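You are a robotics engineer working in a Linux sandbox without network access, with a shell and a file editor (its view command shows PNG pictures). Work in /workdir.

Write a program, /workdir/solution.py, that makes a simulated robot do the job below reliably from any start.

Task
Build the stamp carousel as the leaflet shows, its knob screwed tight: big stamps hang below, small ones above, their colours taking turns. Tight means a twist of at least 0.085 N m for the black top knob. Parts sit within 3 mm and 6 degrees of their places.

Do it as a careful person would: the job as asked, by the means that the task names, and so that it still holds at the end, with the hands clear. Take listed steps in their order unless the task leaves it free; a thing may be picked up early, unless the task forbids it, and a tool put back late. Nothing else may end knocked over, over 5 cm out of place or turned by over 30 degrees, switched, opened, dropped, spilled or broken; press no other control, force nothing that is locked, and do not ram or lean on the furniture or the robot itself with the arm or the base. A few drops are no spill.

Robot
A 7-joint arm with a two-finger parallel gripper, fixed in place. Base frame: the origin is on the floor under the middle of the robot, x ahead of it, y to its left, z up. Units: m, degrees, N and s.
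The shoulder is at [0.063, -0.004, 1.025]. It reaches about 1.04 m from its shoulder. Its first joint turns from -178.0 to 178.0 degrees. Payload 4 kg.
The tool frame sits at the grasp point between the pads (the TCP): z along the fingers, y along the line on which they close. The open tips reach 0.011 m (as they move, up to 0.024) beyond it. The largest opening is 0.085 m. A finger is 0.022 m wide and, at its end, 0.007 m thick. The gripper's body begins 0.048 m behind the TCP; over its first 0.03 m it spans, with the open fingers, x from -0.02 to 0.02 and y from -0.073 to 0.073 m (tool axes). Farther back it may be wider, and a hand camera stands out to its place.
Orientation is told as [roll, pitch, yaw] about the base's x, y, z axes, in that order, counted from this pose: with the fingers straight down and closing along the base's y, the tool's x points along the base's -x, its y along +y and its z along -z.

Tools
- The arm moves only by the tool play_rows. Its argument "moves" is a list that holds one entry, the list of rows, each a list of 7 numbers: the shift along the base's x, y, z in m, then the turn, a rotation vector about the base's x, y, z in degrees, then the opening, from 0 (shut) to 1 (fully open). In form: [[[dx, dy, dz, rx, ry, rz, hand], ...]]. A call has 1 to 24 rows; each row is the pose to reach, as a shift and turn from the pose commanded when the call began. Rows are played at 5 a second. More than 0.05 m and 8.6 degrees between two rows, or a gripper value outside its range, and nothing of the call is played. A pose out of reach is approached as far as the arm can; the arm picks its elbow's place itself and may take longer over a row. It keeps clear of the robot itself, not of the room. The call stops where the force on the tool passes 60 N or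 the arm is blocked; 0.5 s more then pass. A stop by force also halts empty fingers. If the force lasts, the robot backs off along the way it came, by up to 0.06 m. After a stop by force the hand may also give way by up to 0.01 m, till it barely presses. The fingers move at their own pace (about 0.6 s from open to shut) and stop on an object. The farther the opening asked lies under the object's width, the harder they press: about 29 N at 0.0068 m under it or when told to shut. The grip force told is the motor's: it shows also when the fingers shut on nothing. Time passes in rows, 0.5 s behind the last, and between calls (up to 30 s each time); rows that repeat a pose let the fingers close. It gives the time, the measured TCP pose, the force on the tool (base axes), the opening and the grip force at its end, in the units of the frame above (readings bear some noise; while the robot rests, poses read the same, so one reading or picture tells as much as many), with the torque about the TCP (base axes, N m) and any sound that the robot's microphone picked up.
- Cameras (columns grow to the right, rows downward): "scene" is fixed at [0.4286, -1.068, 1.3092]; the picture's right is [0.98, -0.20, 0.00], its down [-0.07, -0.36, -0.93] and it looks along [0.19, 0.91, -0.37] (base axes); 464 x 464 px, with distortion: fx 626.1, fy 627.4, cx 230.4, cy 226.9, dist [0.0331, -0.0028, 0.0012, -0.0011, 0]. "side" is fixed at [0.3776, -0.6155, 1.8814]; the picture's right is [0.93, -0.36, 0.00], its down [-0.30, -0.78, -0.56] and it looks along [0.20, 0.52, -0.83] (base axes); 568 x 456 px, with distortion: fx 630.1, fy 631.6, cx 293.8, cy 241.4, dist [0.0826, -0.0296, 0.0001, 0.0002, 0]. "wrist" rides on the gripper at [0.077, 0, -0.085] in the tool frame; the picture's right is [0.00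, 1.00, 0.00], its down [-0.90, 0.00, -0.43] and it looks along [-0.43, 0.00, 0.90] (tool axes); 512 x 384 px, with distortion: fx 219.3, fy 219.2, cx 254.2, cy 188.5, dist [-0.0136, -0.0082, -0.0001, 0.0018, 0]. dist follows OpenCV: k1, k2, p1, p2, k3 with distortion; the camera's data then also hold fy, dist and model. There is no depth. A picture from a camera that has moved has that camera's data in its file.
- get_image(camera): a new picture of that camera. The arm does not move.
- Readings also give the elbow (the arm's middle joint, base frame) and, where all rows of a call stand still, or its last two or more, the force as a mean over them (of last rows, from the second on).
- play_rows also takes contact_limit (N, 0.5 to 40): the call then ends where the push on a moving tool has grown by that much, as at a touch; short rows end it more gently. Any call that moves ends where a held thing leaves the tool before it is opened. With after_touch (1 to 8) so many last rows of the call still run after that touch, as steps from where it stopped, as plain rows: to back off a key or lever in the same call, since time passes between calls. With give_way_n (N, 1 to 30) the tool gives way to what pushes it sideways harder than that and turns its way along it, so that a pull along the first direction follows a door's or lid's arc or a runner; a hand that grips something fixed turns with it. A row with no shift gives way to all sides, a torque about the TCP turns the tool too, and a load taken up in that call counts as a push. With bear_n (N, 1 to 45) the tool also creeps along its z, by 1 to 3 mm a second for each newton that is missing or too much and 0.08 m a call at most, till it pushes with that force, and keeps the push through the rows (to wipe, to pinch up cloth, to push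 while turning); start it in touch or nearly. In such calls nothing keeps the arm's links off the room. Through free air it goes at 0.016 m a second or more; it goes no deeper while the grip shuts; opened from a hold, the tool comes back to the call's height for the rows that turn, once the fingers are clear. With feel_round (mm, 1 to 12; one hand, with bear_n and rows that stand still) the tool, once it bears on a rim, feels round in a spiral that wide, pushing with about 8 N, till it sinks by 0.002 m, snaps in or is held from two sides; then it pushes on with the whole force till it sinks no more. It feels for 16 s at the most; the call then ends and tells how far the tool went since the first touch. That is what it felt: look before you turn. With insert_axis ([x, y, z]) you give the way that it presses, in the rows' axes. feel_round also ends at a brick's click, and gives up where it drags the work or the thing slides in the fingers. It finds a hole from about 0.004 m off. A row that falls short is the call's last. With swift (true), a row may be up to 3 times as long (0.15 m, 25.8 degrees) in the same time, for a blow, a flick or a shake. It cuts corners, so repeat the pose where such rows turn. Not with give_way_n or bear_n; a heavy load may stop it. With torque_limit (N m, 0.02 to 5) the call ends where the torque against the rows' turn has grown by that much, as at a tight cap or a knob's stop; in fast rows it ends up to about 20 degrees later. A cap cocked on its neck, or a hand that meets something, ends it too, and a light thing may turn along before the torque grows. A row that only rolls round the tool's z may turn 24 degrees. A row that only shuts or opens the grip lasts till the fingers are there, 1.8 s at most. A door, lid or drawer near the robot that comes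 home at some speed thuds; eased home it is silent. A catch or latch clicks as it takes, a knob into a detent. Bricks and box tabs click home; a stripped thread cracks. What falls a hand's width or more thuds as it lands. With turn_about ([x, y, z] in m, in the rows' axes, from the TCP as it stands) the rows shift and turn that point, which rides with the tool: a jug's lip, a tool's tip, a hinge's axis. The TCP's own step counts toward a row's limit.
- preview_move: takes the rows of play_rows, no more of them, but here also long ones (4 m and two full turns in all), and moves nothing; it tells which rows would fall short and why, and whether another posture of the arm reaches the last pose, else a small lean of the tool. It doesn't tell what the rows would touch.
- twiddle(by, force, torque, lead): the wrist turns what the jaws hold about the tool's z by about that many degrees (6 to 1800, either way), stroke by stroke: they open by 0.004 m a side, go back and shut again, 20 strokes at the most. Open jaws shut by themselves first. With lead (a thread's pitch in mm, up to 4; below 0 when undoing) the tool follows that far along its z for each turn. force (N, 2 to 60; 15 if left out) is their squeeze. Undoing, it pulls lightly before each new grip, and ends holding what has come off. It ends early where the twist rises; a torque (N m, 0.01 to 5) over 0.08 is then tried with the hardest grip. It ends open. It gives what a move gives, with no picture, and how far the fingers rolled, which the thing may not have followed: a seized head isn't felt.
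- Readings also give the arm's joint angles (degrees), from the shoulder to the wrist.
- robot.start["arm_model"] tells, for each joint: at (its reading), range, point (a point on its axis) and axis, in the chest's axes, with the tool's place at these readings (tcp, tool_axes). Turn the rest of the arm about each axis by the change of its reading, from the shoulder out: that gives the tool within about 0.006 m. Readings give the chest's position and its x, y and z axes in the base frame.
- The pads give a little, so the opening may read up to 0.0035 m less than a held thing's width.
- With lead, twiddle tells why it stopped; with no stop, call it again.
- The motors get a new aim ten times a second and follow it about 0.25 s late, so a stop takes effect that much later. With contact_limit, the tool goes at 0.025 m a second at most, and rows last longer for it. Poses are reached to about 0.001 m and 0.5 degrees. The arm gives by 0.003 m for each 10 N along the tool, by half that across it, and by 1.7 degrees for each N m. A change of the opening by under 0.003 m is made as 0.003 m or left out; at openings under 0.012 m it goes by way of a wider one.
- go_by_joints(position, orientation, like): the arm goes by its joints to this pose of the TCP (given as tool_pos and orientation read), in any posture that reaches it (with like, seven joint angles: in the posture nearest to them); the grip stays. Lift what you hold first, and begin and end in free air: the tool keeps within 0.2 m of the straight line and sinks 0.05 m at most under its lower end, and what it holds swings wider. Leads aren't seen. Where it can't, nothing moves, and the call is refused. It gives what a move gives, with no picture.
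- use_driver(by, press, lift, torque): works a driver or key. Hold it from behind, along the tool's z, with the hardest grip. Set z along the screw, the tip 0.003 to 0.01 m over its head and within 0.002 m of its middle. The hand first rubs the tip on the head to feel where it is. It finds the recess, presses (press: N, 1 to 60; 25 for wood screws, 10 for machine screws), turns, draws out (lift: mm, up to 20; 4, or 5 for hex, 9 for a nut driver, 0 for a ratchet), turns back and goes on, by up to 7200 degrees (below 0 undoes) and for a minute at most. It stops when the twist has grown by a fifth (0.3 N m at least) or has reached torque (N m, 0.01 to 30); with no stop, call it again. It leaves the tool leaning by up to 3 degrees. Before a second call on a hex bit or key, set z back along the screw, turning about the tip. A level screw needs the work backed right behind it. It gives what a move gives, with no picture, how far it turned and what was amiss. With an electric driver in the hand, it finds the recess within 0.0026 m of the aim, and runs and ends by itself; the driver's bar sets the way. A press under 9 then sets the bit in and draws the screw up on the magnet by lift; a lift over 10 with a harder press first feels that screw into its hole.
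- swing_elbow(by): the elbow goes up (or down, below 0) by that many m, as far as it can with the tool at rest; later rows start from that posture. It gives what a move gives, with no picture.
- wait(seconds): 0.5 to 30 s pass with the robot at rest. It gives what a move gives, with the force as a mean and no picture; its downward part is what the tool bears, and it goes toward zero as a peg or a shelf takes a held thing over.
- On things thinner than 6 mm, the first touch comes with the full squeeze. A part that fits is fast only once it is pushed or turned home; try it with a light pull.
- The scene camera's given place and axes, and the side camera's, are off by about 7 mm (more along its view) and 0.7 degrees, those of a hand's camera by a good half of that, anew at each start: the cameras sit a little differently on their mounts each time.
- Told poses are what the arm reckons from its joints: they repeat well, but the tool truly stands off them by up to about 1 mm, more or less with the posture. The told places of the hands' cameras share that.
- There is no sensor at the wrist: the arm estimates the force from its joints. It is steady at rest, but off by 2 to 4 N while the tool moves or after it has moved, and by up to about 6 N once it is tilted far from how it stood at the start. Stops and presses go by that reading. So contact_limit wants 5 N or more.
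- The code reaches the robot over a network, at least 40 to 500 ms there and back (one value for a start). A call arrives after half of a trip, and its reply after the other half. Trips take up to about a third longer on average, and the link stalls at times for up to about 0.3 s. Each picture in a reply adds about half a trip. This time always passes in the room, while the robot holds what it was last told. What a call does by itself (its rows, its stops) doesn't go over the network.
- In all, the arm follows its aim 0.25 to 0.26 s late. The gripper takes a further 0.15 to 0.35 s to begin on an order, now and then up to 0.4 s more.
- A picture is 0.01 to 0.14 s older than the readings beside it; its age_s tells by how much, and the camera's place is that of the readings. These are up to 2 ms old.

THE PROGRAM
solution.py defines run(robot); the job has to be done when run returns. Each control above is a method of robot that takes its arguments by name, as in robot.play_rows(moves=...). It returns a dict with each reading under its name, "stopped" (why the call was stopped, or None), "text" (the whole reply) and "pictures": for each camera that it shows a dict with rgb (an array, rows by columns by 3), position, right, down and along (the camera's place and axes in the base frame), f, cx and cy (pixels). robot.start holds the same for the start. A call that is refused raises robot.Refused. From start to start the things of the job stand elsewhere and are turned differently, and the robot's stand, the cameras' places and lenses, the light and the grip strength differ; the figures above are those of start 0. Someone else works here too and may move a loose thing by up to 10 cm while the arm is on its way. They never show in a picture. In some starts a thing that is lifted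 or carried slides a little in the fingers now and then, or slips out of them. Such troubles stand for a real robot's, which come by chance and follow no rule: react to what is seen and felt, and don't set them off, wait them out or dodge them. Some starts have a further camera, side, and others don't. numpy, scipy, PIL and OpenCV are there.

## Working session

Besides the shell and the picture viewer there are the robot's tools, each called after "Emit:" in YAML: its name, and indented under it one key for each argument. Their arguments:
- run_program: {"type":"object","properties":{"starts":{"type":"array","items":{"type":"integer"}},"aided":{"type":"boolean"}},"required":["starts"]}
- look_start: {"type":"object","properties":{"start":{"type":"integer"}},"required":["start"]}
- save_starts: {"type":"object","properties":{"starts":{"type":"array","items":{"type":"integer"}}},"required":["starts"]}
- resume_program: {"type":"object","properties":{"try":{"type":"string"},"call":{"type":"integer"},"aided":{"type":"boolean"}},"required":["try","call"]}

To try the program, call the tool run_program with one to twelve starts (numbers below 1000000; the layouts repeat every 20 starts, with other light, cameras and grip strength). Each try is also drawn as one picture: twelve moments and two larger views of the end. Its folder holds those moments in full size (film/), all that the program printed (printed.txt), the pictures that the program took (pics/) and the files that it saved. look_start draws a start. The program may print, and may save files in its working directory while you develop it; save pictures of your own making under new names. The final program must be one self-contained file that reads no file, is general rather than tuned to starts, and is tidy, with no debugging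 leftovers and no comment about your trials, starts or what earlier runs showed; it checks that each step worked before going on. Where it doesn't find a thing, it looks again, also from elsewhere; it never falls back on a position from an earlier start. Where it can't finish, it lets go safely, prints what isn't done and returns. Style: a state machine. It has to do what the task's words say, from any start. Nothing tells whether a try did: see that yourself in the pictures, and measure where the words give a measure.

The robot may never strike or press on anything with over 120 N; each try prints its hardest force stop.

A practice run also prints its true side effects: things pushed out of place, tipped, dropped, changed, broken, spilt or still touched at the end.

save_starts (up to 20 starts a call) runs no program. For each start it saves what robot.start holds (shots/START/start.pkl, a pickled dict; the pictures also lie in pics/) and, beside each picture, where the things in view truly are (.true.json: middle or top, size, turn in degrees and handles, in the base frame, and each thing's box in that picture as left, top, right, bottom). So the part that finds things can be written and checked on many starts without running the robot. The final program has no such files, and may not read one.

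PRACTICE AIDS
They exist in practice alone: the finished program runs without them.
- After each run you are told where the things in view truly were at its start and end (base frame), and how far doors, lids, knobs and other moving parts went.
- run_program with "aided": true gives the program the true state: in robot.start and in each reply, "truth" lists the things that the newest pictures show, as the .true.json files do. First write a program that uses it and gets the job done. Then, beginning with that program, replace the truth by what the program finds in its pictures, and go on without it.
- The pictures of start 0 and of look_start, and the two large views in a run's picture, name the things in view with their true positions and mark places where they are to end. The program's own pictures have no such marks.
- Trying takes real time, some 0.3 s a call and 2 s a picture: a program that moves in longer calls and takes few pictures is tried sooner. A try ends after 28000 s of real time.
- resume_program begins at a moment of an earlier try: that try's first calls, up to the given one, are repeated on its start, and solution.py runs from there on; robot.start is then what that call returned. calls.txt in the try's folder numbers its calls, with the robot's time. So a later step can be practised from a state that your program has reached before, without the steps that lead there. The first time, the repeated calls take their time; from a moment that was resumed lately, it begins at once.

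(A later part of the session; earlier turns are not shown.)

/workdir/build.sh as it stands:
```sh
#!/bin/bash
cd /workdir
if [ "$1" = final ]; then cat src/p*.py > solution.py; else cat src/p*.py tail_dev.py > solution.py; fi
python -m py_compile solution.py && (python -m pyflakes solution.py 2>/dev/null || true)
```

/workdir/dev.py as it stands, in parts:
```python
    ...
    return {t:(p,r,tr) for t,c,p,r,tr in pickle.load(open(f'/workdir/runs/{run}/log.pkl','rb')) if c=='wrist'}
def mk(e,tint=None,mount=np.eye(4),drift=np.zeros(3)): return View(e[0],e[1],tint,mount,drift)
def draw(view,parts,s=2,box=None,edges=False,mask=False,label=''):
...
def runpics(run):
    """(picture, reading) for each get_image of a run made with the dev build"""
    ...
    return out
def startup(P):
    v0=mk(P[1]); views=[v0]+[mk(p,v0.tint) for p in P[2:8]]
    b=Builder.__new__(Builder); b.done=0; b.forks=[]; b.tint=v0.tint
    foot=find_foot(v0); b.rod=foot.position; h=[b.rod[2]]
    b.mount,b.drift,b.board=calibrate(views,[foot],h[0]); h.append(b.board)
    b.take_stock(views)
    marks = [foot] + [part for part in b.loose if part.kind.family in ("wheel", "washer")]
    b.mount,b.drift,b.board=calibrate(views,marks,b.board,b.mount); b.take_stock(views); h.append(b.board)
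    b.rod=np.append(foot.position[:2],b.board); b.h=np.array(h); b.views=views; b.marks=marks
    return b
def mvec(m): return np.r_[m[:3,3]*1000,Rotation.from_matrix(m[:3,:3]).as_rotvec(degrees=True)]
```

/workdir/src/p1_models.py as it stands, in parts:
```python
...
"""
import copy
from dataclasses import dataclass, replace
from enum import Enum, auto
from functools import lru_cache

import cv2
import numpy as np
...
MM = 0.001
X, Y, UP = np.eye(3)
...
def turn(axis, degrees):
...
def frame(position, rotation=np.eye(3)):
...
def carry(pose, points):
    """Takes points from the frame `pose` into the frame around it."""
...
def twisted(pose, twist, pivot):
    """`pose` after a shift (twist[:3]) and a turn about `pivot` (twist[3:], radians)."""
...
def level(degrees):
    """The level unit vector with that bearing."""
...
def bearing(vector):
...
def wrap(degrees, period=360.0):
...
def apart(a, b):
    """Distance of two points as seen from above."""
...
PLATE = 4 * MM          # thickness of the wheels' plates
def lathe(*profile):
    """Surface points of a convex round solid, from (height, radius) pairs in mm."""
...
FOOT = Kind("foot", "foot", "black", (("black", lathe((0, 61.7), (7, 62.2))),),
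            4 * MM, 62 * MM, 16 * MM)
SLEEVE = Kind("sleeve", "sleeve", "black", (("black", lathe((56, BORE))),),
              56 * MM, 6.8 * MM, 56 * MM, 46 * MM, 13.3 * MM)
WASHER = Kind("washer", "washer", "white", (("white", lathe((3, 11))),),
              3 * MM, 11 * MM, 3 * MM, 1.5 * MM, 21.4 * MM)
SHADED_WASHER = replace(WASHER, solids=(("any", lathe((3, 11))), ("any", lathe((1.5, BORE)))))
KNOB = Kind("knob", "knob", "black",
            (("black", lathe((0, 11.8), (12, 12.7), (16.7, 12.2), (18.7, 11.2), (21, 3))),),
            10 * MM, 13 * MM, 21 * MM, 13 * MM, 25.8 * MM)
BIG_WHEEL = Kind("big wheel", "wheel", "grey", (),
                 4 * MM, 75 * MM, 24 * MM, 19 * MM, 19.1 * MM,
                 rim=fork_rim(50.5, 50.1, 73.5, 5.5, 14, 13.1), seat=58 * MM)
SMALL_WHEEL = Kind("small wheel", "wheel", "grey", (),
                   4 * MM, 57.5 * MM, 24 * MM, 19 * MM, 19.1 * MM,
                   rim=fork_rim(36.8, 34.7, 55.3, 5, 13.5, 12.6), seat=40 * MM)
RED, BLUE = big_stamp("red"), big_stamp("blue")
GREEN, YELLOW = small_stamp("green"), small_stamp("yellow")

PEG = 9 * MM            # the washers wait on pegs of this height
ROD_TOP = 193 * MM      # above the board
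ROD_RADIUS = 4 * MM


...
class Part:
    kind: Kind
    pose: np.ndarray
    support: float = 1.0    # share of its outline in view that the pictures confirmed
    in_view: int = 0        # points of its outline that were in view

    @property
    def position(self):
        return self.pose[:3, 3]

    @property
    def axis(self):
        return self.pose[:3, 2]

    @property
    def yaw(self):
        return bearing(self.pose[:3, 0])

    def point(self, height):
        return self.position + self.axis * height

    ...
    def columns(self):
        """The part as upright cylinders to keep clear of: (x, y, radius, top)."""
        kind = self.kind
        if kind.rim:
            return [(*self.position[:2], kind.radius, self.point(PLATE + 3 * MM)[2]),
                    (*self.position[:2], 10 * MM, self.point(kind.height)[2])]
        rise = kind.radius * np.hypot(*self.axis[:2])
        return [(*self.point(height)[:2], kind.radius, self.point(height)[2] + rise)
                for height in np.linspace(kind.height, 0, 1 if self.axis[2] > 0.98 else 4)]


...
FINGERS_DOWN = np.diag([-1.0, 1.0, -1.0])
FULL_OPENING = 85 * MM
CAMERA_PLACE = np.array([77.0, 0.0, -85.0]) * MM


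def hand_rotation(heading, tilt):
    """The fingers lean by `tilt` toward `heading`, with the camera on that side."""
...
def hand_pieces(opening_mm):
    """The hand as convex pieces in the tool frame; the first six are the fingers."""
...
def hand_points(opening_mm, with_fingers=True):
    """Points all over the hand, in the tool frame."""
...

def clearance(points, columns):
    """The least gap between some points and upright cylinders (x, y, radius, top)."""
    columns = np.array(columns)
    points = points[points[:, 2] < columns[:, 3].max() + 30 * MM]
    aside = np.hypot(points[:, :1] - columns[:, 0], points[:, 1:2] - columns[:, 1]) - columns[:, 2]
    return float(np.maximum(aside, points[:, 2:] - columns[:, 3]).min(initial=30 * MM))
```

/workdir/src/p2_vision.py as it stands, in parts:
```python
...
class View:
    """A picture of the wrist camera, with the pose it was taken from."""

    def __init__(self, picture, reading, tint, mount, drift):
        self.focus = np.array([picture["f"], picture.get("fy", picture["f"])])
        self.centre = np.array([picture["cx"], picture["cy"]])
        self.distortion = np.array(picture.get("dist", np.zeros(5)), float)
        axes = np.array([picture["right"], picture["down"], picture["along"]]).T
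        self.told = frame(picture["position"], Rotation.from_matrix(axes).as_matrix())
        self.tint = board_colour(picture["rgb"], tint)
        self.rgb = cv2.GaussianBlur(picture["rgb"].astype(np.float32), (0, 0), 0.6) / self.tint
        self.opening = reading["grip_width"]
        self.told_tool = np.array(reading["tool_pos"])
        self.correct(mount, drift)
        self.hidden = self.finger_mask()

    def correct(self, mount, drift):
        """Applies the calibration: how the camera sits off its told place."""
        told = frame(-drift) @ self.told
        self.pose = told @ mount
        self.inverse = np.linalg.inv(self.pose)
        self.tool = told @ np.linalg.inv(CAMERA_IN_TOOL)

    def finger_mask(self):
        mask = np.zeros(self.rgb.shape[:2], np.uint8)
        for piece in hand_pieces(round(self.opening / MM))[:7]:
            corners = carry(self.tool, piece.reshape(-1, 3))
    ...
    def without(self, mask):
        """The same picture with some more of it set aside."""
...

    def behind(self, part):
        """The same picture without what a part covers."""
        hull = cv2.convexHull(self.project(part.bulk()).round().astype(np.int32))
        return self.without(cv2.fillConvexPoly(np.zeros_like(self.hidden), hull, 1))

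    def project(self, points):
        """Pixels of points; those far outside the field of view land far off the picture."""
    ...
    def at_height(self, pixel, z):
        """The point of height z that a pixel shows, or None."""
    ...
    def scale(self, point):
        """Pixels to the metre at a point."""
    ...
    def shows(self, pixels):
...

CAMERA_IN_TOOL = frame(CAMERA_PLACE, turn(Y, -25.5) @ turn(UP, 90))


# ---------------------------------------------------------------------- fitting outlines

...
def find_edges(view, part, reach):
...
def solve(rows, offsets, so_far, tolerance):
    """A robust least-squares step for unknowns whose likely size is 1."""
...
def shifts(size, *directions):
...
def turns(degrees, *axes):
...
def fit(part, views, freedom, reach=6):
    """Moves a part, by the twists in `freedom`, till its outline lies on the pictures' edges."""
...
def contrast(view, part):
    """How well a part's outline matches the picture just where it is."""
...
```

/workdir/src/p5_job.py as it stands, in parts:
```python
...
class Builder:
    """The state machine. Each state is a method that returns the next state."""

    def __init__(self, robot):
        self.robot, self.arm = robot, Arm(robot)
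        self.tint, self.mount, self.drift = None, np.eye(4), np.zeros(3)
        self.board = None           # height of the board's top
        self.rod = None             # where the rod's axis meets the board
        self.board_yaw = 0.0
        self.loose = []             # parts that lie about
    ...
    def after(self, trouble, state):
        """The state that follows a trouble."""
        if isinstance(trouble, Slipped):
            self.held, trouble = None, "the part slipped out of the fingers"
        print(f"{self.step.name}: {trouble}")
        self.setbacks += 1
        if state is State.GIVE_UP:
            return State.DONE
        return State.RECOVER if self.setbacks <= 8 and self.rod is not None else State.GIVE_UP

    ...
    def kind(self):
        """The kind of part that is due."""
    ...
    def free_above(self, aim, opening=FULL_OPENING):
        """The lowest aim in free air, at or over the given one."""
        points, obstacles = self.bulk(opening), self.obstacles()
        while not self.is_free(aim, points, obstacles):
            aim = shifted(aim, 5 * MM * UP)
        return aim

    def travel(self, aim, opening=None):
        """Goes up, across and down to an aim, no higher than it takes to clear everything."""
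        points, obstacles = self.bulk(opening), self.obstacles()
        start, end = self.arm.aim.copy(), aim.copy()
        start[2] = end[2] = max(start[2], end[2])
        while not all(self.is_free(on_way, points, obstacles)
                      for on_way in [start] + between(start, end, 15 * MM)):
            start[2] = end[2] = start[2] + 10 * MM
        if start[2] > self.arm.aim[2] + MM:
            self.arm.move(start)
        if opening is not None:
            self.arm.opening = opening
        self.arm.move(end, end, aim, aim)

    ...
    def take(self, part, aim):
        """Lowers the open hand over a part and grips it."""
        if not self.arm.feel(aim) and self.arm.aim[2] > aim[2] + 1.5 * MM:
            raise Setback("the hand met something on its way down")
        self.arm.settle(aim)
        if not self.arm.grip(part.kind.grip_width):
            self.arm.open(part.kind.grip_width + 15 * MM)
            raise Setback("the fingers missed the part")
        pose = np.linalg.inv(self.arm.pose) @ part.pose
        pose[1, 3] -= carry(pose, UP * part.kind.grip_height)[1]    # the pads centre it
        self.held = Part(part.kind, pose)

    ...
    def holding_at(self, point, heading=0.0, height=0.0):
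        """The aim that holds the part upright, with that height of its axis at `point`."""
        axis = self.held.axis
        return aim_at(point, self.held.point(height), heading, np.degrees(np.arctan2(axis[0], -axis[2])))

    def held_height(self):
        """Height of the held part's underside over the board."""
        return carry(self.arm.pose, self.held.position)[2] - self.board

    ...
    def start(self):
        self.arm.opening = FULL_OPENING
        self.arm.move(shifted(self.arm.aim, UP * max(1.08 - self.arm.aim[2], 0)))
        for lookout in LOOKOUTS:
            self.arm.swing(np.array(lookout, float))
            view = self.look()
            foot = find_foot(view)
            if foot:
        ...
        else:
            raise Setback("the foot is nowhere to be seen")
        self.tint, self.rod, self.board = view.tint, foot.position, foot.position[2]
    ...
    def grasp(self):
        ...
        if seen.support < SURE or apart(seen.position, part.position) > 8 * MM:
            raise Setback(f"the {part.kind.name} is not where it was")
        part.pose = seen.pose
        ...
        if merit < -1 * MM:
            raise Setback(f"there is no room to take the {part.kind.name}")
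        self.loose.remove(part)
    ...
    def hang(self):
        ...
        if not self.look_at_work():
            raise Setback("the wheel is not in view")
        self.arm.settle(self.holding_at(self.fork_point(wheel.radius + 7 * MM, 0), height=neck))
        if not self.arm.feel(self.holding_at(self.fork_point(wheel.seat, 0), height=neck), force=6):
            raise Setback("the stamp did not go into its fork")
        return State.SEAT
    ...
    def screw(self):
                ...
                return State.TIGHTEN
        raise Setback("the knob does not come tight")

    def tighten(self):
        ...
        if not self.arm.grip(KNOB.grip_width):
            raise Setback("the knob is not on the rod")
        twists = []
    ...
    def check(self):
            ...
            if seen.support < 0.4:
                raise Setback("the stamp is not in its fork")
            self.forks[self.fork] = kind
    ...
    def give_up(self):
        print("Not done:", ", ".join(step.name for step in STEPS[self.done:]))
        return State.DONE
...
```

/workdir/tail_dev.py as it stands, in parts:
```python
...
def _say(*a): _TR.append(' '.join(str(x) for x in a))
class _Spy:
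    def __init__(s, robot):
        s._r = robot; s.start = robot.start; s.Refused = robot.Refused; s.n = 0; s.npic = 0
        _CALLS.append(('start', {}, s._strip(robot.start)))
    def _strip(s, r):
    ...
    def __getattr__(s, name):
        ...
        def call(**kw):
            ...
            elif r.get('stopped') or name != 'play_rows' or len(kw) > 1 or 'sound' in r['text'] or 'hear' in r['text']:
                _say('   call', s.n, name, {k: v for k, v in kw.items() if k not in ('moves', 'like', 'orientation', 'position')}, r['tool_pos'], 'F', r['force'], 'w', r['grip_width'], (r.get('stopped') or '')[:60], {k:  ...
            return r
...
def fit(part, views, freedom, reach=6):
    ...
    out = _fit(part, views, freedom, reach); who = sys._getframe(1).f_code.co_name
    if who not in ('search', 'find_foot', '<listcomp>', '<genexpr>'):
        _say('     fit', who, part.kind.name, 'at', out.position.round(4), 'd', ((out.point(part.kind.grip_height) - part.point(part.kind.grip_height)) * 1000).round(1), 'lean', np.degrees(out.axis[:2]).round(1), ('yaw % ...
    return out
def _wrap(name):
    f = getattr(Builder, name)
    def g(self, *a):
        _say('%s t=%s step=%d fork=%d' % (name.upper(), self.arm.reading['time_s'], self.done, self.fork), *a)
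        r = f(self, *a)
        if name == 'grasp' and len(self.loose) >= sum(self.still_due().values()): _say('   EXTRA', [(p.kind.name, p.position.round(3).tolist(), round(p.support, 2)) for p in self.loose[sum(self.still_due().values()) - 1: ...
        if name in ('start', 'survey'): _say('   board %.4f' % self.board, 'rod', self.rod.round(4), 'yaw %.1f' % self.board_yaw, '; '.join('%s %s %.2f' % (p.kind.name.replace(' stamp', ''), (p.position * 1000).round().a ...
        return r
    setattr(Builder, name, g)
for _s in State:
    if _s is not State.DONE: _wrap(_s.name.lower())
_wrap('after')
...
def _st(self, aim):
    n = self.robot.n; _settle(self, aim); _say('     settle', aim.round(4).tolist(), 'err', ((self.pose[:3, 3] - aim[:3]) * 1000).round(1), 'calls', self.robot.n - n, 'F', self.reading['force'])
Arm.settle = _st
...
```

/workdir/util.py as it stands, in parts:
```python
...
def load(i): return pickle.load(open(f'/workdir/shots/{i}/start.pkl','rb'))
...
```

View /workdir/v/q.png

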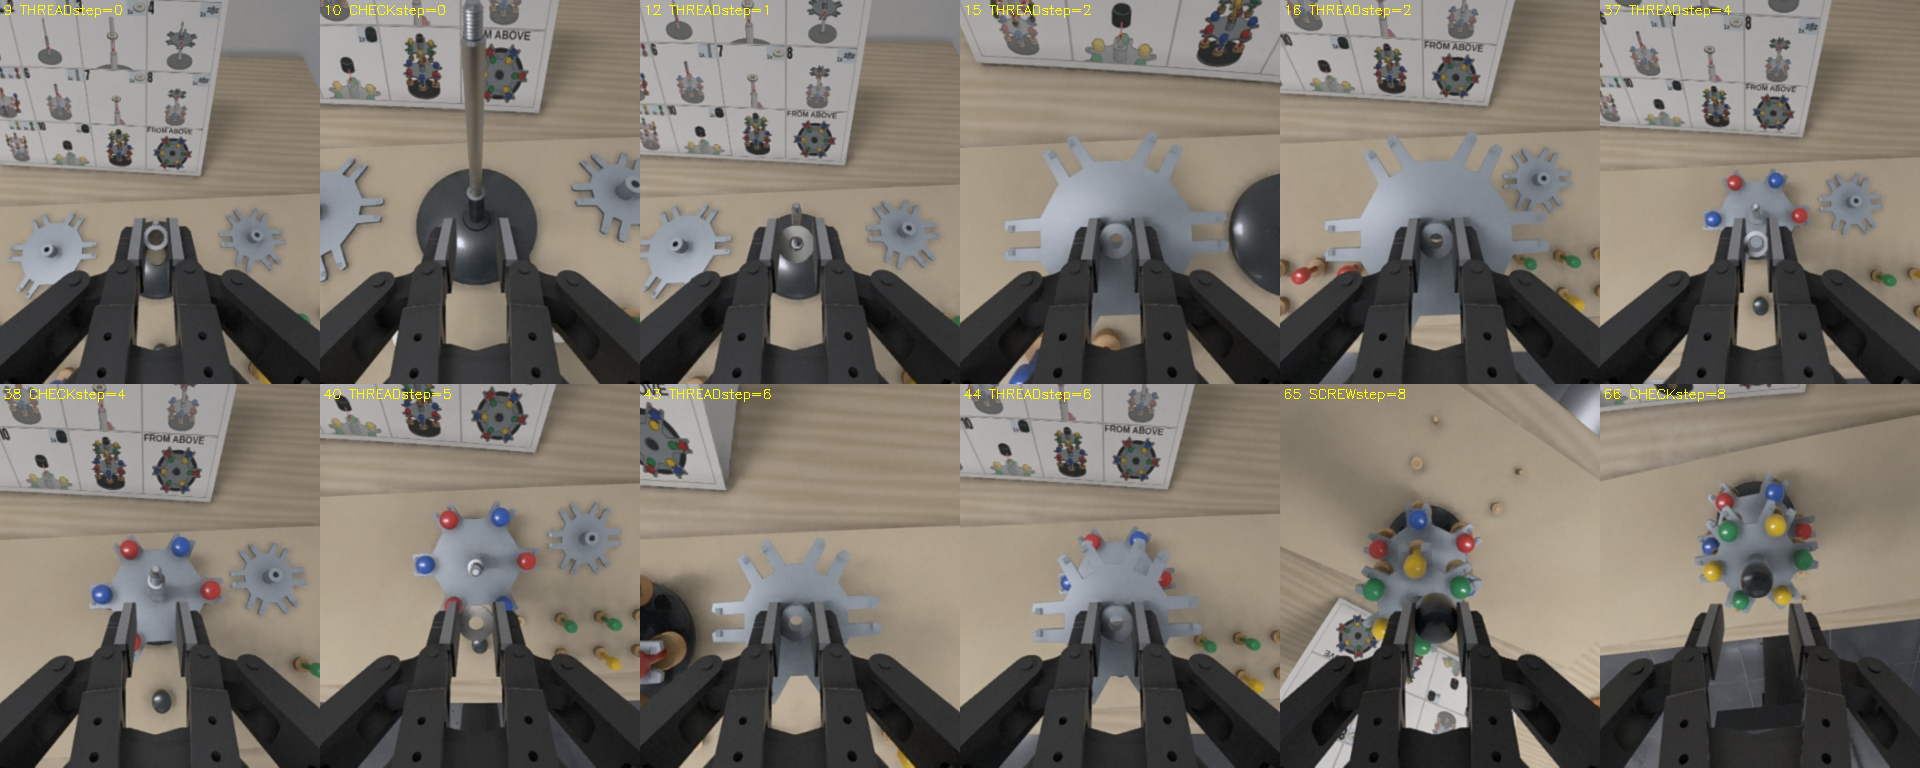

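```bash
cd /workdir && cp -r src src_v1 && python - <<'E'
def sub(p,a,b):
    s=open(p).read(); assert s.count(a)==1,(p,a,s.count(a)); open(p,'w').write(s.replace(a,b))
p='src/p1_models.py'
sub(p,'from functools import lru_cache\n','from functools import lru_cache\nfrom typing import NamedTuple\n')
sub(p,'''PEG = 9 * MM            # the washers wait on pegs of this height
ROD_TOP = 193 * MM      # above the board
ROD_RADIUS = 4 * MM
''','''BOARD = 9 * MM          # thickness of the board that the parts wait on
PEG = 9 * MM            # the washers wait on pegs of this height
ROD_TOP = 193 * MM      # over the board
ROD_SHOULDER = 183 * MM  # where the rod's thin, threaded tip begins
''')
sub(p,'''    def point(self, height):
''','''    @property
    def upright(self):
        return self.axis[2] > 0.7

    def point(self, height):
''')
sub(p,'''                for height in np.linspace(kind.height, 0, 1 if self.axis[2] > 0.98 else 4)]
''','''                for height in np.linspace(kind.height, 0, 1 if self.upright else 5)]


def standing(kind, place, yaw=0.0):
    return Part(kind, frame(place, turn(UP, yaw)))


def lying(kind, place, direction):
    """A part on its side, with its mark over `place` and its top toward `direction`."""
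    thickness = kind.grip_width / 2
    droop = np.degrees((kind.radius - thickness) / (0.75 * kind.height))
    rotation = turn(UP, direction) @ turn(Y, 90 + droop)
    return Part(kind, frame(place + UP * thickness - rotation[:, 2] * kind.mark, rotation))
''')
sub(p,'''CAMERA_PLACE = np.array([77.0, 0.0, -85.0]) * MM
''','''CAMERA_IN_TOOL = frame(np.array([77, 0, -85]) * MM, turn(Y, -25.5) @ turn(UP, 90))
PAD_CORNER = np.array([-11, 0, 24.3]) * MM      # the pads' lowest point when the hand leans


class Calibration(NamedTuple):
    """How the truth differs from what the robot tells."""
    mount: np.ndarray = np.eye(4)       # the camera's pose, seen from its told one
    drift: np.ndarray = np.zeros(3)     # between the told places of camera and tool
    offsets: np.ndarray = np.zeros(7)   # of the joints' readings, in radians

    def skew(self, joints):
        """The frame that turns a told pose into the true one; `joints` are (point, axis)."""
        result = np.eye(4)
        for (point, axis), offset in zip(joints, self.offsets):
            result = twisted(result, np.append(np.zeros(3), axis * offset), point)
        return result
''')
p='src/p2_vision.py'
sub(p,'''CAMERA_IN_TOOL = frame(CAMERA_PLACE, turn(Y, -25.5) @ turn(UP, 90))


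''','')
sub(p,'def __init__(self, picture, reading, tint, mount, drift):','def __init__(self, picture, arm, tint):')
sub(p,'''        self.opening = reading["grip_width"]
        self.told_tool = np.array(reading["tool_pos"])
        self.correct(mount, drift)
        self.hidden = self.finger_mask()

    def correct(self, mount, drift):
        """Applies the calibration: how the camera sits off its told place."""
        told = frame(-drift) @ self.told
        self.pose = told @ mount
        self.inverse = np.linalg.inv(self.pose)
        self.tool = told @ np.linalg.inv(CAMERA_IN_TOOL)

    def finger_mask(self):
        mask = np.zeros(self.rgb.shape[:2], np.uint8)
        for piece in hand_pieces(round(self.opening / MM))[:7]:''','''        self.drift = (self.told @ np.linalg.inv(CAMERA_IN_TOOL) - arm.told)[:3, 3]
        self.joints = arm.joints
        self.correct(arm.calibration)
        self.hidden = self.finger_mask(arm.width)

    def correct(self, calibration):
        nominal = calibration.skew(self.joints) @ frame(-calibration.drift) @ self.told
        self.pose = nominal @ calibration.mount
        self.inverse = np.linalg.inv(self.pose)
        self.tool = nominal @ np.linalg.inv(CAMERA_IN_TOOL)

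    def finger_mask(self, opening):
        mask = np.zeros(self.rgb.shape[:2], np.uint8)
        for piece in hand_pieces(round(opening / MM))[:7]:''')
E
cat > src/p3_search.py <<'E'


# ------------------------------------------------------------- finding parts, calibrating

ON_TABLE = shifts(10 * MM, X, Y)
SPINNING = turns(10, UP)
FAIR, GOOD = 0.55, 0.8      # shares of an outline that the pictures confirm


def table_freedom(part):
    return ON_TABLE + (SPINNING if part.kind.rim or not part.upright else [])


def best_yaw(part, view):
    """A wheel turned to the nearest angle at which its forks match the picture."""
    return max((standing(part.kind, part.position, part.yaw + angle) for angle in range(-30, 30, 3)),
               key=lambda trial: contrast(view, trial))


def spots(view, kind, z):
    """Points of height z at which the picture has a blob of a part's colour and size, with
    bare wood round it."""
    inner = 0.9 * kind.seat if kind.rim else np.abs(kind.solids[0][1][:, 0]).max()
    mask, wood = view.mask(kind.colour), view.mask("wood")
    if kind.family != "sleeve":
        _, labels, stats, _ = cv2.connectedComponentsWithStats(1 - mask, connectivity=4)
        widest = 1.2 * inner * view.focus[0] / max(view.pose[2, 3] - z, 0.05)
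        mask |= (stats[:, cv2.CC_STAT_AREA] < widest ** 2)[labels]
    depth = cv2.GaussianBlur(cv2.distanceTransform(mask, cv2.DIST_L2, 5), (0, 0), 1.0)
    peaks = (depth >= cv2.dilate(depth, np.ones((7, 7), np.uint8))) & (depth > 0.7)
    points = []
    for v, u in sorted(np.argwhere(peaks), key=lambda pixel: -depth[tuple(pixel)]):
        point = view.at_height((u, v), z)
        if point is None or any(apart(point, other) < inner for other in points):
            continue
        if not 0.5 < (depth[v, u] + 0.7) / (inner * view.scale(point)) < 1.6:
            continue
        ring = view.project(point + lathe((0, kind.radius / MM + 7)))
        columns, rows = ring[view.shows(ring)].round().astype(int).T
        if wood[rows, columns].sum() > 0.3 * max(len(rows), 12):
            points.append(point)
    return points


def standing_guesses(view, kind, floor):
    """Parts of a kind that seem to stand upright at the height `floor`."""
    for point in spots(view, kind, floor + kind.mark):
        part = standing(kind, point - UP * kind.mark)
        yield best_yaw(part, view) if kind.rim else part


def lying_guesses(view, kind, floor):
    """Parts of a kind that seem to lie on their side at the height `floor`."""
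    for point in spots(view, kind, floor + kind.grip_width / 2):
        yield max((lying(kind, np.append(point[:2], floor), angle) for angle in range(0, 360, 15)),
                  key=lambda trial: contrast(view, trial))


def search(views, kind, guesses, floor):
    """The parts of a kind that the pictures agree on."""
    found = []
    for view in views:
        for guess in guesses(view, kind, floor):
            if all(apart(guess.position, part.position) > 5 * MM for part in found):
                part = fit(guess, [view], table_freedom(guess))
                if part.support > FAIR:
                    found.append(fit(part, views, table_freedom(guess), 4))
    return [part for part in found if part.support > FAIR]


def surest(parts):
    """The parts, the surest first, without those that are one with a surer one."""
    distinct = []
    for part in sorted(parts, key=lambda part: -part.support):
        mark = part.point(part.kind.mark)
        if all(apart(mark, other.point(part.kind.mark)) > 1.5 * part.kind.radius for other in distinct):
            distinct.append(part)
    return distinct


def find_foot(view):
    """The foot, at the height that its size in the picture tells; or None."""
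    feet = [fit(guess, [view], shifts(30 * MM, X, Y, UP), 8)
            for floor in view.pose[2, 3] - np.geomspace(0.22, 0.6, 9)
            for guess in standing_guesses(view, FOOT, floor)]
    feet = [foot for foot in feet if foot.support > 0.7 and foot.in_view > 50]
    return max(feet, key=lambda foot: foot.support * foot.in_view, default=None)


def calibrate(views, parts, mount=np.eye(4)):
    """Calibrates camera and arm by pictures of the same parts, taken from several sides.
    The parts, which stand on one board, are moved to their true places."""
    calibration = Calibration(mount, np.mean([view.drift for view in views], axis=0))
    mount_size, joint_size = np.repeat([5 * MM, np.radians(0.6)], 3), np.radians(0.07)
    part_size = np.array([10 * MM, 10 * MM, 0.2 * MM, 0, 0, 0.1])
    wobble_size = np.repeat([0.25 * MM, np.radians(0.03)], 3)
    # The unknowns: the mount, the joints' offsets, the board's height, each part, each view.
    board, first_part, first_view = 13, 14, 14 + 6 * len(parts)
    so_far = np.zeros(first_view + 6 * len(views))
    for reach in (8, 8, 5, 3, 2, 2):
        rows, offsets = [], []
        for i, view in enumerate(views):
            view.correct(calibration)
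            for k, part in enumerate(parts):
                edges = find_edges(view, part, reach)
                camera = -edges.rows(view.pose[:3, 3]) @ np.kron(np.eye(2), view.pose[:3, :3])
                row = np.zeros((len(camera), len(so_far)))
                row[:, :6] = camera * mount_size
                for j, (point, axis) in enumerate(view.joints):
                    row[:, 6 + j] = -edges.rows(point)[:, 3:] @ axis * joint_size
                row[:, board] = edges.gains[:, 2] * 10 * MM
                row[:, first_part + 6 * k:][:, :6] = edges.rows(part.position) * part_size
                row[:, first_view + 6 * i:][:, :6] = camera * wobble_size
                rows.append(row)
                offsets.append(edges.offsets)
        step = solve(np.concatenate(rows), np.concatenate(offsets), so_far, reach / 3)
        so_far[:first_view] += step[:first_view]
        mount = mount @ twisted(np.eye(4), step[:6] * mount_size, np.zeros(3))
        calibration = calibration._replace(mount=mount, offsets=so_far[6:13] * joint_size)
        for k, part in enumerate(parts):
            twist = step[first_part + 6 * k:][:6] * part_size
            twist[2] += step[board] * 10 * MM
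            part.pose = twisted(part.pose, twist, part.position)
    for view in views:
        view.correct(calibration)
    return calibration
E
cat > src/p4_arm.py <<'E'


# --------------------------------------------------------------------------------- arm
# An "aim" is a pose of the hand: the TCP's x, y and z, its heading and its tilt.

class Setback(Exception):
    """A step did not go as it should."""


class Slipped(Setback):
    """The held part has left the fingers."""


def aim_at(point, grip_point, heading, tilt):
    """The aim that brings `grip_point` of the tool frame to `point`."""
    return np.array([*(point - hand_rotation(heading, tilt) @ grip_point), heading, tilt])


def pose_of(aim):
    return frame(aim[:3], hand_rotation(aim[3], aim[4]))


def aim_of(pose):
    heading = wrap(bearing(pose[:3, 1]) + 90)
    tilt = np.degrees(np.arctan2(pose[:3, 2] @ level(heading), -pose[2, 2]))
    return np.array([*pose[:3, 3], heading, tilt])


def shifted(aim, shift):
    return aim + np.append(shift, (0, 0))


def between(start, end, step):
    """Aims that lead from `start` to `end`."""
    change = end - start
    count = max(np.linalg.norm(change[:3]) / step, np.linalg.norm(change[3:]) / 8, 1)
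    return list(np.linspace(start, end, int(np.ceil(count)) + 1)[1:])


class Arm:
    """Moves the hand, and keeps track of the pose that it was last told."""

    def __init__(self, robot):
        self.robot, self.reading, self.calibration = robot, robot.start, Calibration()
        self.opening, self.held_width = self.width, None
        self.commanded, self.aim = self.told, aim_of(self.told)
        self.shoulder = self.joints[1][0]
        self.wrist_length = np.linalg.norm(self.told[:3, 3] - self.joints[5][0])

    @property
    def joints(self):
        """A point on each joint's axis, and that axis."""
        model, link, joints = self.robot.start["arm_model"], frame(self.reading["chest position"]), []
        for point, axis, at, angle in zip(np.array(model["point"]), np.array(model["axis"]),
                                          model["at"], self.reading["joint angles"]):
            joints.append((carry(link, point), link[:3, :3] @ axis))
            link = link @ frame(point, turn(axis, angle - at)) @ frame(-point)
        return joints

    @property
    def told(self):
        """The tool's pose as the robot tells it."""
        rotation = Rotation.from_euler("xyz", self.reading["orientation"], degrees=True)
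        return frame(self.reading["tool_pos"], rotation.as_matrix() @ FINGERS_DOWN)

    @property
    def pose(self):
        return self.calibration.skew(self.joints) @ self.told

    @property
    def width(self):
        return self.reading["grip_width"]

    @property
    def roll(self):
        """The last joint's angle, which grows with the heading."""
        return self.reading["joint angles"][6]

    def wrist(self, aim):
        """Where the wrist would be, from the shoulder."""
        return carry(pose_of(aim), -UP * self.wrist_length) - self.shoulder

    def is_cramped(self, aim):
        """Whether the elbow would have to bend too far, at that aim or on rising from it."""
        x, y, z = self.wrist(aim)
        return np.linalg.norm((x, y, max(z, 0))) < 0.255

    def reaches(self, *aims):
        return all(np.linalg.norm(self.wrist(aim)) < 0.728 and not self.is_cramped(aim) for aim in aims)

    def adopt(self, reading):
        """Takes the measured pose as the commanded one, without losing count of turns."""
        heading = self.aim[3] - self.roll
        self.reading = reading
        heading += self.roll
        self.commanded, self.aim = self.told, aim_of(self.pose)
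        self.aim[3] = heading + wrap(self.aim[3] - heading)

    def play(self, aims, **limits):
        """One call's rows. Tells whether they all ran."""
        to_told = np.linalg.inv(self.calibration.skew(self.joints))
        rows = []
        for aim in aims:
            pose = to_told @ pose_of(aim)
            rotation = Rotation.from_matrix(pose[:3, :3] @ self.commanded[:3, :3].T)
            rows.append([*(pose[:3, 3] - self.commanded[:3, 3]).tolist(),
                         *rotation.as_rotvec(degrees=True).tolist(),
                         float(min(self.opening / FULL_OPENING, 1))])
        self.reading = self.robot.play_rows(moves=[rows], **limits)
        stopped, reached = self.reading["stopped"], self.pose[:3, 3]
        if stopped and "the row's line" in stopped:
            line = [point for start, end in zip([self.aim] + aims, aims)
                    for point in between(start, end, 0.2 * MM)]
            aims = [min(line, key=lambda point: np.linalg.norm(point[:3] - reached))]
        self.aim, self.commanded = aims[-1], to_told @ pose_of(aims[-1])
        strayed = np.linalg.norm(self.told[:3, 3] - self.commanded[:3, 3]) > 5 * MM
        if strayed or "bear_n" in limits or stopped and "the measured one" in stopped:
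            self.adopt(self.reading)
        if self.held_width and (self.width < self.held_width - 3.5 * MM or "left the tool" in str(stopped)):
            self.held_width = None
            raise Slipped("the part slipped out of the fingers")
        if (stopped or strayed) and not limits:
            raise Setback("the arm stopped short")
        return not (stopped or strayed)

    def move(self, *aims, step=40 * MM, **limits):
        """Goes through the aims on straight lines. Tells whether it got there untouched."""
        rows = [row for start, end in zip((self.aim,) + aims, aims) for row in between(start, end, step)]
        return all(self.play(rows[i:i + 20], **limits) for i in range(0, len(rows), 20))

    def settle(self, aim):
        """Goes gently to an aim in free air, and learns from where it comes to rest."""
        self.move(aim, aim, step=15 * MM)
        self.commanded = frame(0.25 * (self.told - self.commanded)[:3, 3]) @ self.commanded

    def feel(self, *aims, force=7, step=5 * MM):
        """Moves slowly, and stops at a touch. Tells whether it got there untouched."""
        return self.move(*aims, step=step, contact_limit=force)

    def feel_round(self):
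        """Presses down lightly and circles till what it holds sinks. Tells how far it sank."""
        height = self.pose[2, 3]
        self.play([self.aim] * 2, bear_n=8, feel_round=4, insert_axis=[0, 0, -1])
        return height - self.pose[2, 3]

    def swing(self, aim):
        """Goes to an aim by the joints, with the elbow up and the wrist untwisted."""
        angles = Rotation.from_matrix(hand_rotation(*aim[3:]) @ FINGERS_DOWN).as_euler("xyz", degrees=True)
        self.reading = self.robot.go_by_joints(position=aim[:3].tolist(), orientation=angles.tolist(),
                                               like=[0, 10, 0, 100, 0, 50, 0])
        self.aim, self.commanded = aim, pose_of(aim)

    def open(self, width):
        self.opening, self.held_width = width, None
        self.play([self.aim])

    def grip(self, width):
        """Shuts the fingers. Tells whether they hold something that wide."""
        self.opening = 0.0
        self.play([self.aim] * 2)
        if abs(self.width - width) < 2.5 * MM:
            self.held_width = width
        return self.held_width is not None

    def twiddle(self, **orders):
        """Turns what is between the fingers, and lets it go. Tells why it stopped, if it did."""
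        self.held_width = None
        self.adopt(self.robot.twiddle(**orders))
        self.opening = self.width
        return self.reading["stopped"]
E
```

```text
(no output)
```

```bash
cd /workdir && rm src/p5_job.py && python - <<'E'
def sub(p,a,b):
    s=open(p).read(); assert s.count(a)==1,(p,a,s.count(a)); open(p,'w').write(s.replace(a,b))
sub('src/p2_vision.py','''    def behind(self, part):
        """The same picture without what a part covers."""
        hull = cv2.convexHull(self.project(part.bulk()).round().astype(np.int32))
        return self.without(cv2.fillConvexPoly(np.zeros_like(self.hidden), hull, 1))
''','''    def behind(self, *solids):
        """The same picture without what some convex solids cover."""
        mask = np.zeros_like(self.hidden)
        for points in solids:
            pixels = np.clip(self.project(points), -2000, 2000).round().astype(np.int32)
            cv2.fillConvexPoly(mask, cv2.convexHull(pixels), 1)
        return self.without(mask)
''')
E
cat > src/p5_bench.py <<'E'


# ------------------------------------------------------------------- what is on the bench

@dataclass(frozen=True)
class Step:
    """A step of the leaflet, and how its part is held."""
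    name: str
    kinds: tuple            # stamps: the two colours that take turns
    seat: float             # height of the part's underside over the board, when in place
    tilt: float             # the lower a part goes, the more the hand leans to pass the rod
    grip_point: tuple       # where the part is between the pads, in mm in the tool frame


STEPS = (Step("the lower sleeve", (SLEEVE,), 16 * MM, 52, (0, 0, 12)),
         Step("the lower washer", (WASHER,), 72 * MM, 52, (-3, 0, 16)),
         Step("the big wheel", (BIG_WHEEL,), 75 * MM, 30, (0, 0, 16)),
         Step("the big stamps", (RED, BLUE), 37 * MM, 20, (-3, 0, 18)),
         Step("the upper sleeve", (SLEEVE,), 99 * MM, 38, (0, 0, 12)),
         Step("the upper washer", (WASHER,), 155 * MM, 20, (-3, 0, 18)),
         Step("the small wheel", (SMALL_WHEEL,), 158 * MM, 30, (0, 0, 16)),
         Step("the small stamps", (GREEN, YELLOW), 128 * MM, 20, (-3, 0, 18)),
         Step("the knob", (KNOB,), 183.5 * MM, 0, (0, 0, 16)))

# A stamp goes into the fork at the bearing ENTRY, and turns the wheel on to PARKED, which
# brings up the next fork.
ENTRY, PARKED = 150, 210


class Bench:
    """What is known of the carousel and of the parts round it."""

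    def __init__(self, foot):
        self.rod = foot.position    # where the rod's axis meets the board
        self.yaw = 0.0              # of the board
        self.done = 0               # steps that are finished
        self.wheel = None           # the top wheel on the rod
        self.forks = []             # the kind of stamp in each of its forks, or None
        self.first_fork = 0         # one of the forks that take the first colour
        self.fork = 0               # the fork that is being worked on
        self.loose = []             # parts that lie about
        self.strays = []            # parts that have turned up since the last survey
        self.pegs = []              # columns: the pins that sleeves and washers wait on
        self.places = []            # points on the board at which a part may be set down

    @property
    def board(self):
        """Height of the board's top."""
        return self.rod[2]

    @property
    def step(self):
        return STEPS[self.done]

    @property
    def kind(self):
        """The kind of part that is due."""
        return self.step.kinds[(self.fork - self.first_fork) % len(self.step.kinds)]

    def step_for(self, kind):
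        return next(step for step in STEPS[self.done:] if kind in step.kinds)

    def still_due(self):
        """How many parts of each kind are not yet in place."""
        due = Counter()
        for step in STEPS[self.done:]:
            due.update({kind: 3 if kind.family == "stamp" else 1 for kind in step.kinds})
        return due - Counter(self.forks)

    def fork_point(self, radius, fork=None):
        """A point on the middle line of a fork, level with the top of the wheel's plate."""
        direction = level(60 * (self.fork if fork is None else fork))
        return carry(self.wheel.pose, radius * direction + UP * PLATE)

    # ---- room

    def carousel(self):
        """The carousel, as far as it is built, as columns."""
        x, y = self.rod[:2]
        return [(x, y, FOOT.radius, self.board + FOOT.height), (x, y, SLEEVE.radius, self.board + ROD_TOP)] + [
            (x, y, step.kinds[0].radius, self.board + step.seat + step.kinds[0].height)
            for step in STEPS[:self.done + (self.done == len(STEPS) - 1)]
            if step.kinds[0].family in ("wheel", "knob")]

    def obstacles(self, but=None):
        return self.carousel() + self.pegs + [
            column for part in self.loose + self.strays if part is not but for column in part.columns()]

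    def is_in_way(self, part):
        """Whether a part stands where the big stamps are brought in, or are going to hang."""
        x, y, radius, top = np.array(part.columns()).T
        needed = np.where(top > self.board + 40 * MM, 112 * MM, 85 * MM)
        return bool(np.any(np.hypot(x - self.rod[0], y - self.rod[1]) - radius < needed))

    def map_board(self):
        """Notes the board's bearing, its pegs and its extent, from how the parts are laid out."""
        wheels = [wrap(part.yaw - ENTRY, 60) for part in self.loose if part.kind.rim]
        self.yaw = float(np.clip(min(wheels, key=abs, default=0), -5, 5))
        self.pegs = [(*part.position[:2], 5 * MM, self.board + 15 * MM)
                     for part in self.loose if part.kind in (SLEEVE, WASHER)]
        points = np.array([self.rod[:2]] + [part.position[:2] for part in self.loose], np.float32)
        hull, (low, high) = cv2.convexHull(points), np.percentile(points, (0, 100), axis=0)
        self.places = [np.array([x, y, self.board]) for x in np.arange(low[0], high[0], 20 * MM)
                       for y in np.arange(low[1], high[1], 20 * MM)
                       if cv2.pointPolygonTest(hull, (float(x), float(y)), True) > -5 * MM]

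    # ---- loose parts

    def beside_carousel(self, view):
        return view.behind(*(self.rod + lathe((0, radius / MM), ((top - self.board) / MM, radius / MM))
                             for _, _, radius, top in self.carousel()))

    def find(self, views, kind, count):
        """Up to so many loose parts of a kind: on the board, or else fallen over or off it."""
        floors = (self.board, self.board - BOARD)
        ways = [(standing_guesses, floor) for floor in floors]
        if kind is WASHER:
            ways.insert(0, (standing_guesses, self.board + PEG))
        elif not kind.rim:
            ways += [(lying_guesses, floor) for floor in floors]
        found = []
        for guesses, floor in ways:
            found = surest(found + search(views, kind, guesses, floor))
            if sum(part.support > 0.85 for part in found) >= count:
                break
        return found[:count]

    def take_stock(self, views):
        views = [self.beside_carousel(view) for view in views]
        self.loose = [part for kind, count in self.still_due().items() for part in self.find(views, kind, count)]
        self.strays = []

    def notice_strays(self, view):
        """Notes parts that a picture shows where none was known."""
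        view = self.beside_carousel(view).behind(*(part.bulk() for part in self.loose + self.strays))
        self.strays += [part for kind in self.still_due() for part in self.find([view], kind, 1)
                        if part.support > GOOD]

    def shortage(self):
        """How many parts of the kind that is due were not seen for sure."""
        return self.still_due()[self.kind] - sum(
            part.kind is self.kind and part.support > GOOD for part in self.loose)

    # ---- the carousel

    def fit_wheel(self, wheel, views):
        """A wheel on the rod, measured anew."""
        views = [view.without(np.max([view.mask(stamp.colour) for stamp in (RED, BLUE, GREEN, YELLOW)], axis=0))
                 for view in views]
        freedom = shifts(2 * MM, X, Y) + shifts(1 * MM, UP) + turns(2, X, Y) + SPINNING
        return fit(best_yaw(wheel, views[0]), views, freedom)

    def track(self, view):
        """Measures the rod's place and the top wheel's pose. Tells whether they were in view."""
        seen = self.fit_wheel(self.wheel, [view]) if self.wheel else fit(standing(FOOT, self.rod), [view], ON_TABLE)
        if seen.in_view < 45:
            return False
        if seen.support < 0.25:
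            raise Setback("the carousel is not where it was")
        if seen.support > 0.7:
            self.rod = self.rod + (seen.point(12 * MM) - self.rod) * (0.5, 0.5, 0)
        self.wheel = self.wheel and seen
        return True

    def hung_stamp(self, views, kind, fork):
        """The stamp of that kind in a fork, or None."""
        wheel = self.wheel.kind
        seen = max((fit(standing(kind, self.fork_point(radius, fork) - UP * kind.sink), views,
                        shifts(4 * MM, X, Y) + shifts(1 * MM, UP))
                    for radius in (wheel.seat, wheel.seat + 9 * MM)), key=lambda part: part.support)
        return seen if seen.support > FAIR else None

    def recount_forks(self, views):
        self.wheel = self.fit_wheel(self.wheel, views)
        for fork in range(6):
            self.forks[fork] = next((kind for kind in self.step.kinds if self.hung_stamp(views, kind, fork)), None)
            if self.forks[fork]:
                self.first_fork = fork - self.step.kinds.index(self.forks[fork])

    def on_rod(self, views):
        """The washer, wheel or knob that is due, if the pictures show it on the rod; or None."""
        place = standing(self.kind, self.rod + UP * self.step.seat, ENTRY)
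        if self.kind.rim:
            seen = self.fit_wheel(place, views)
        else:
            seen = fit(place, views, shifts(1 * MM, X, Y) + shifts(4 * MM, UP))
        return seen if seen.support > FAIR else None

    def is_seated(self, part):
        return part is not None and abs(part.position[2] - self.board - self.step.seat) < 2.2 * MM

    def finish_step(self, part=None):
        if self.kind.rim:
            self.wheel, self.forks, self.first_fork = part, [None] * 6, 0
        self.done += 1
E
cat > src/p6_plans.py <<'E'


# ------------------------------------------------------------------------------ grasps

SPARE = 15 * MM     # by so much the fingers open wider than a part
ROOMY = 9 * MM      # more room round the hand than this is no better


class Grasp(NamedTuple):
    merit: float    # the room round the hand, less something for awkwardness
    aim: np.ndarray
    handy: bool     # the part can go on to its place from it or, if it lies, be stood up


def viewpoint(aim):
    """The aim from which a part is looked at before it is taken."""
    return shifted(aim, 30 * MM * (UP - level(aim[3])))


def grip_point_for(step, tilt, height):
    """Where a part goes between the pads, so that they keep off a floor that far under it."""
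    point = np.array(step.grip_point) * MM
    depth = (hand_rotation(0, tilt) @ (point - PAD_CORNER))[2]
    return PAD_CORNER + (point - PAD_CORNER) * min(1, (height - min(0.2 * height, MM)) / depth)


def plan_grasp(arm, bench, part):
    """The best way to take a part, or None."""
    kind, step = part.kind, bench.step_for(part.kind)
    centre = part.point(kind.grip_height)
    if part.upright:
        height = centre[2] - min(part.position[2], bench.board)
        headings = range(-165, 166, 15)
        handy = [(heading, step.tilt) for heading in headings]
    else:
        height = kind.grip_width / 2
        headings = (bearing(-part.axis), bearing(part.axis))
        handy = [(headings[0], tilt) for tilt in (55, 45)]
    makeshift = [(heading, tilt) for heading in headings for tilt in (10, 25, 40)]
    points, obstacles = hand_points(round((kind.grip_width + SPARE) / MM)), bench.obstacles(but=part)
    for holds, penalty in ((handy, 0), (makeshift, 20 * MM)):
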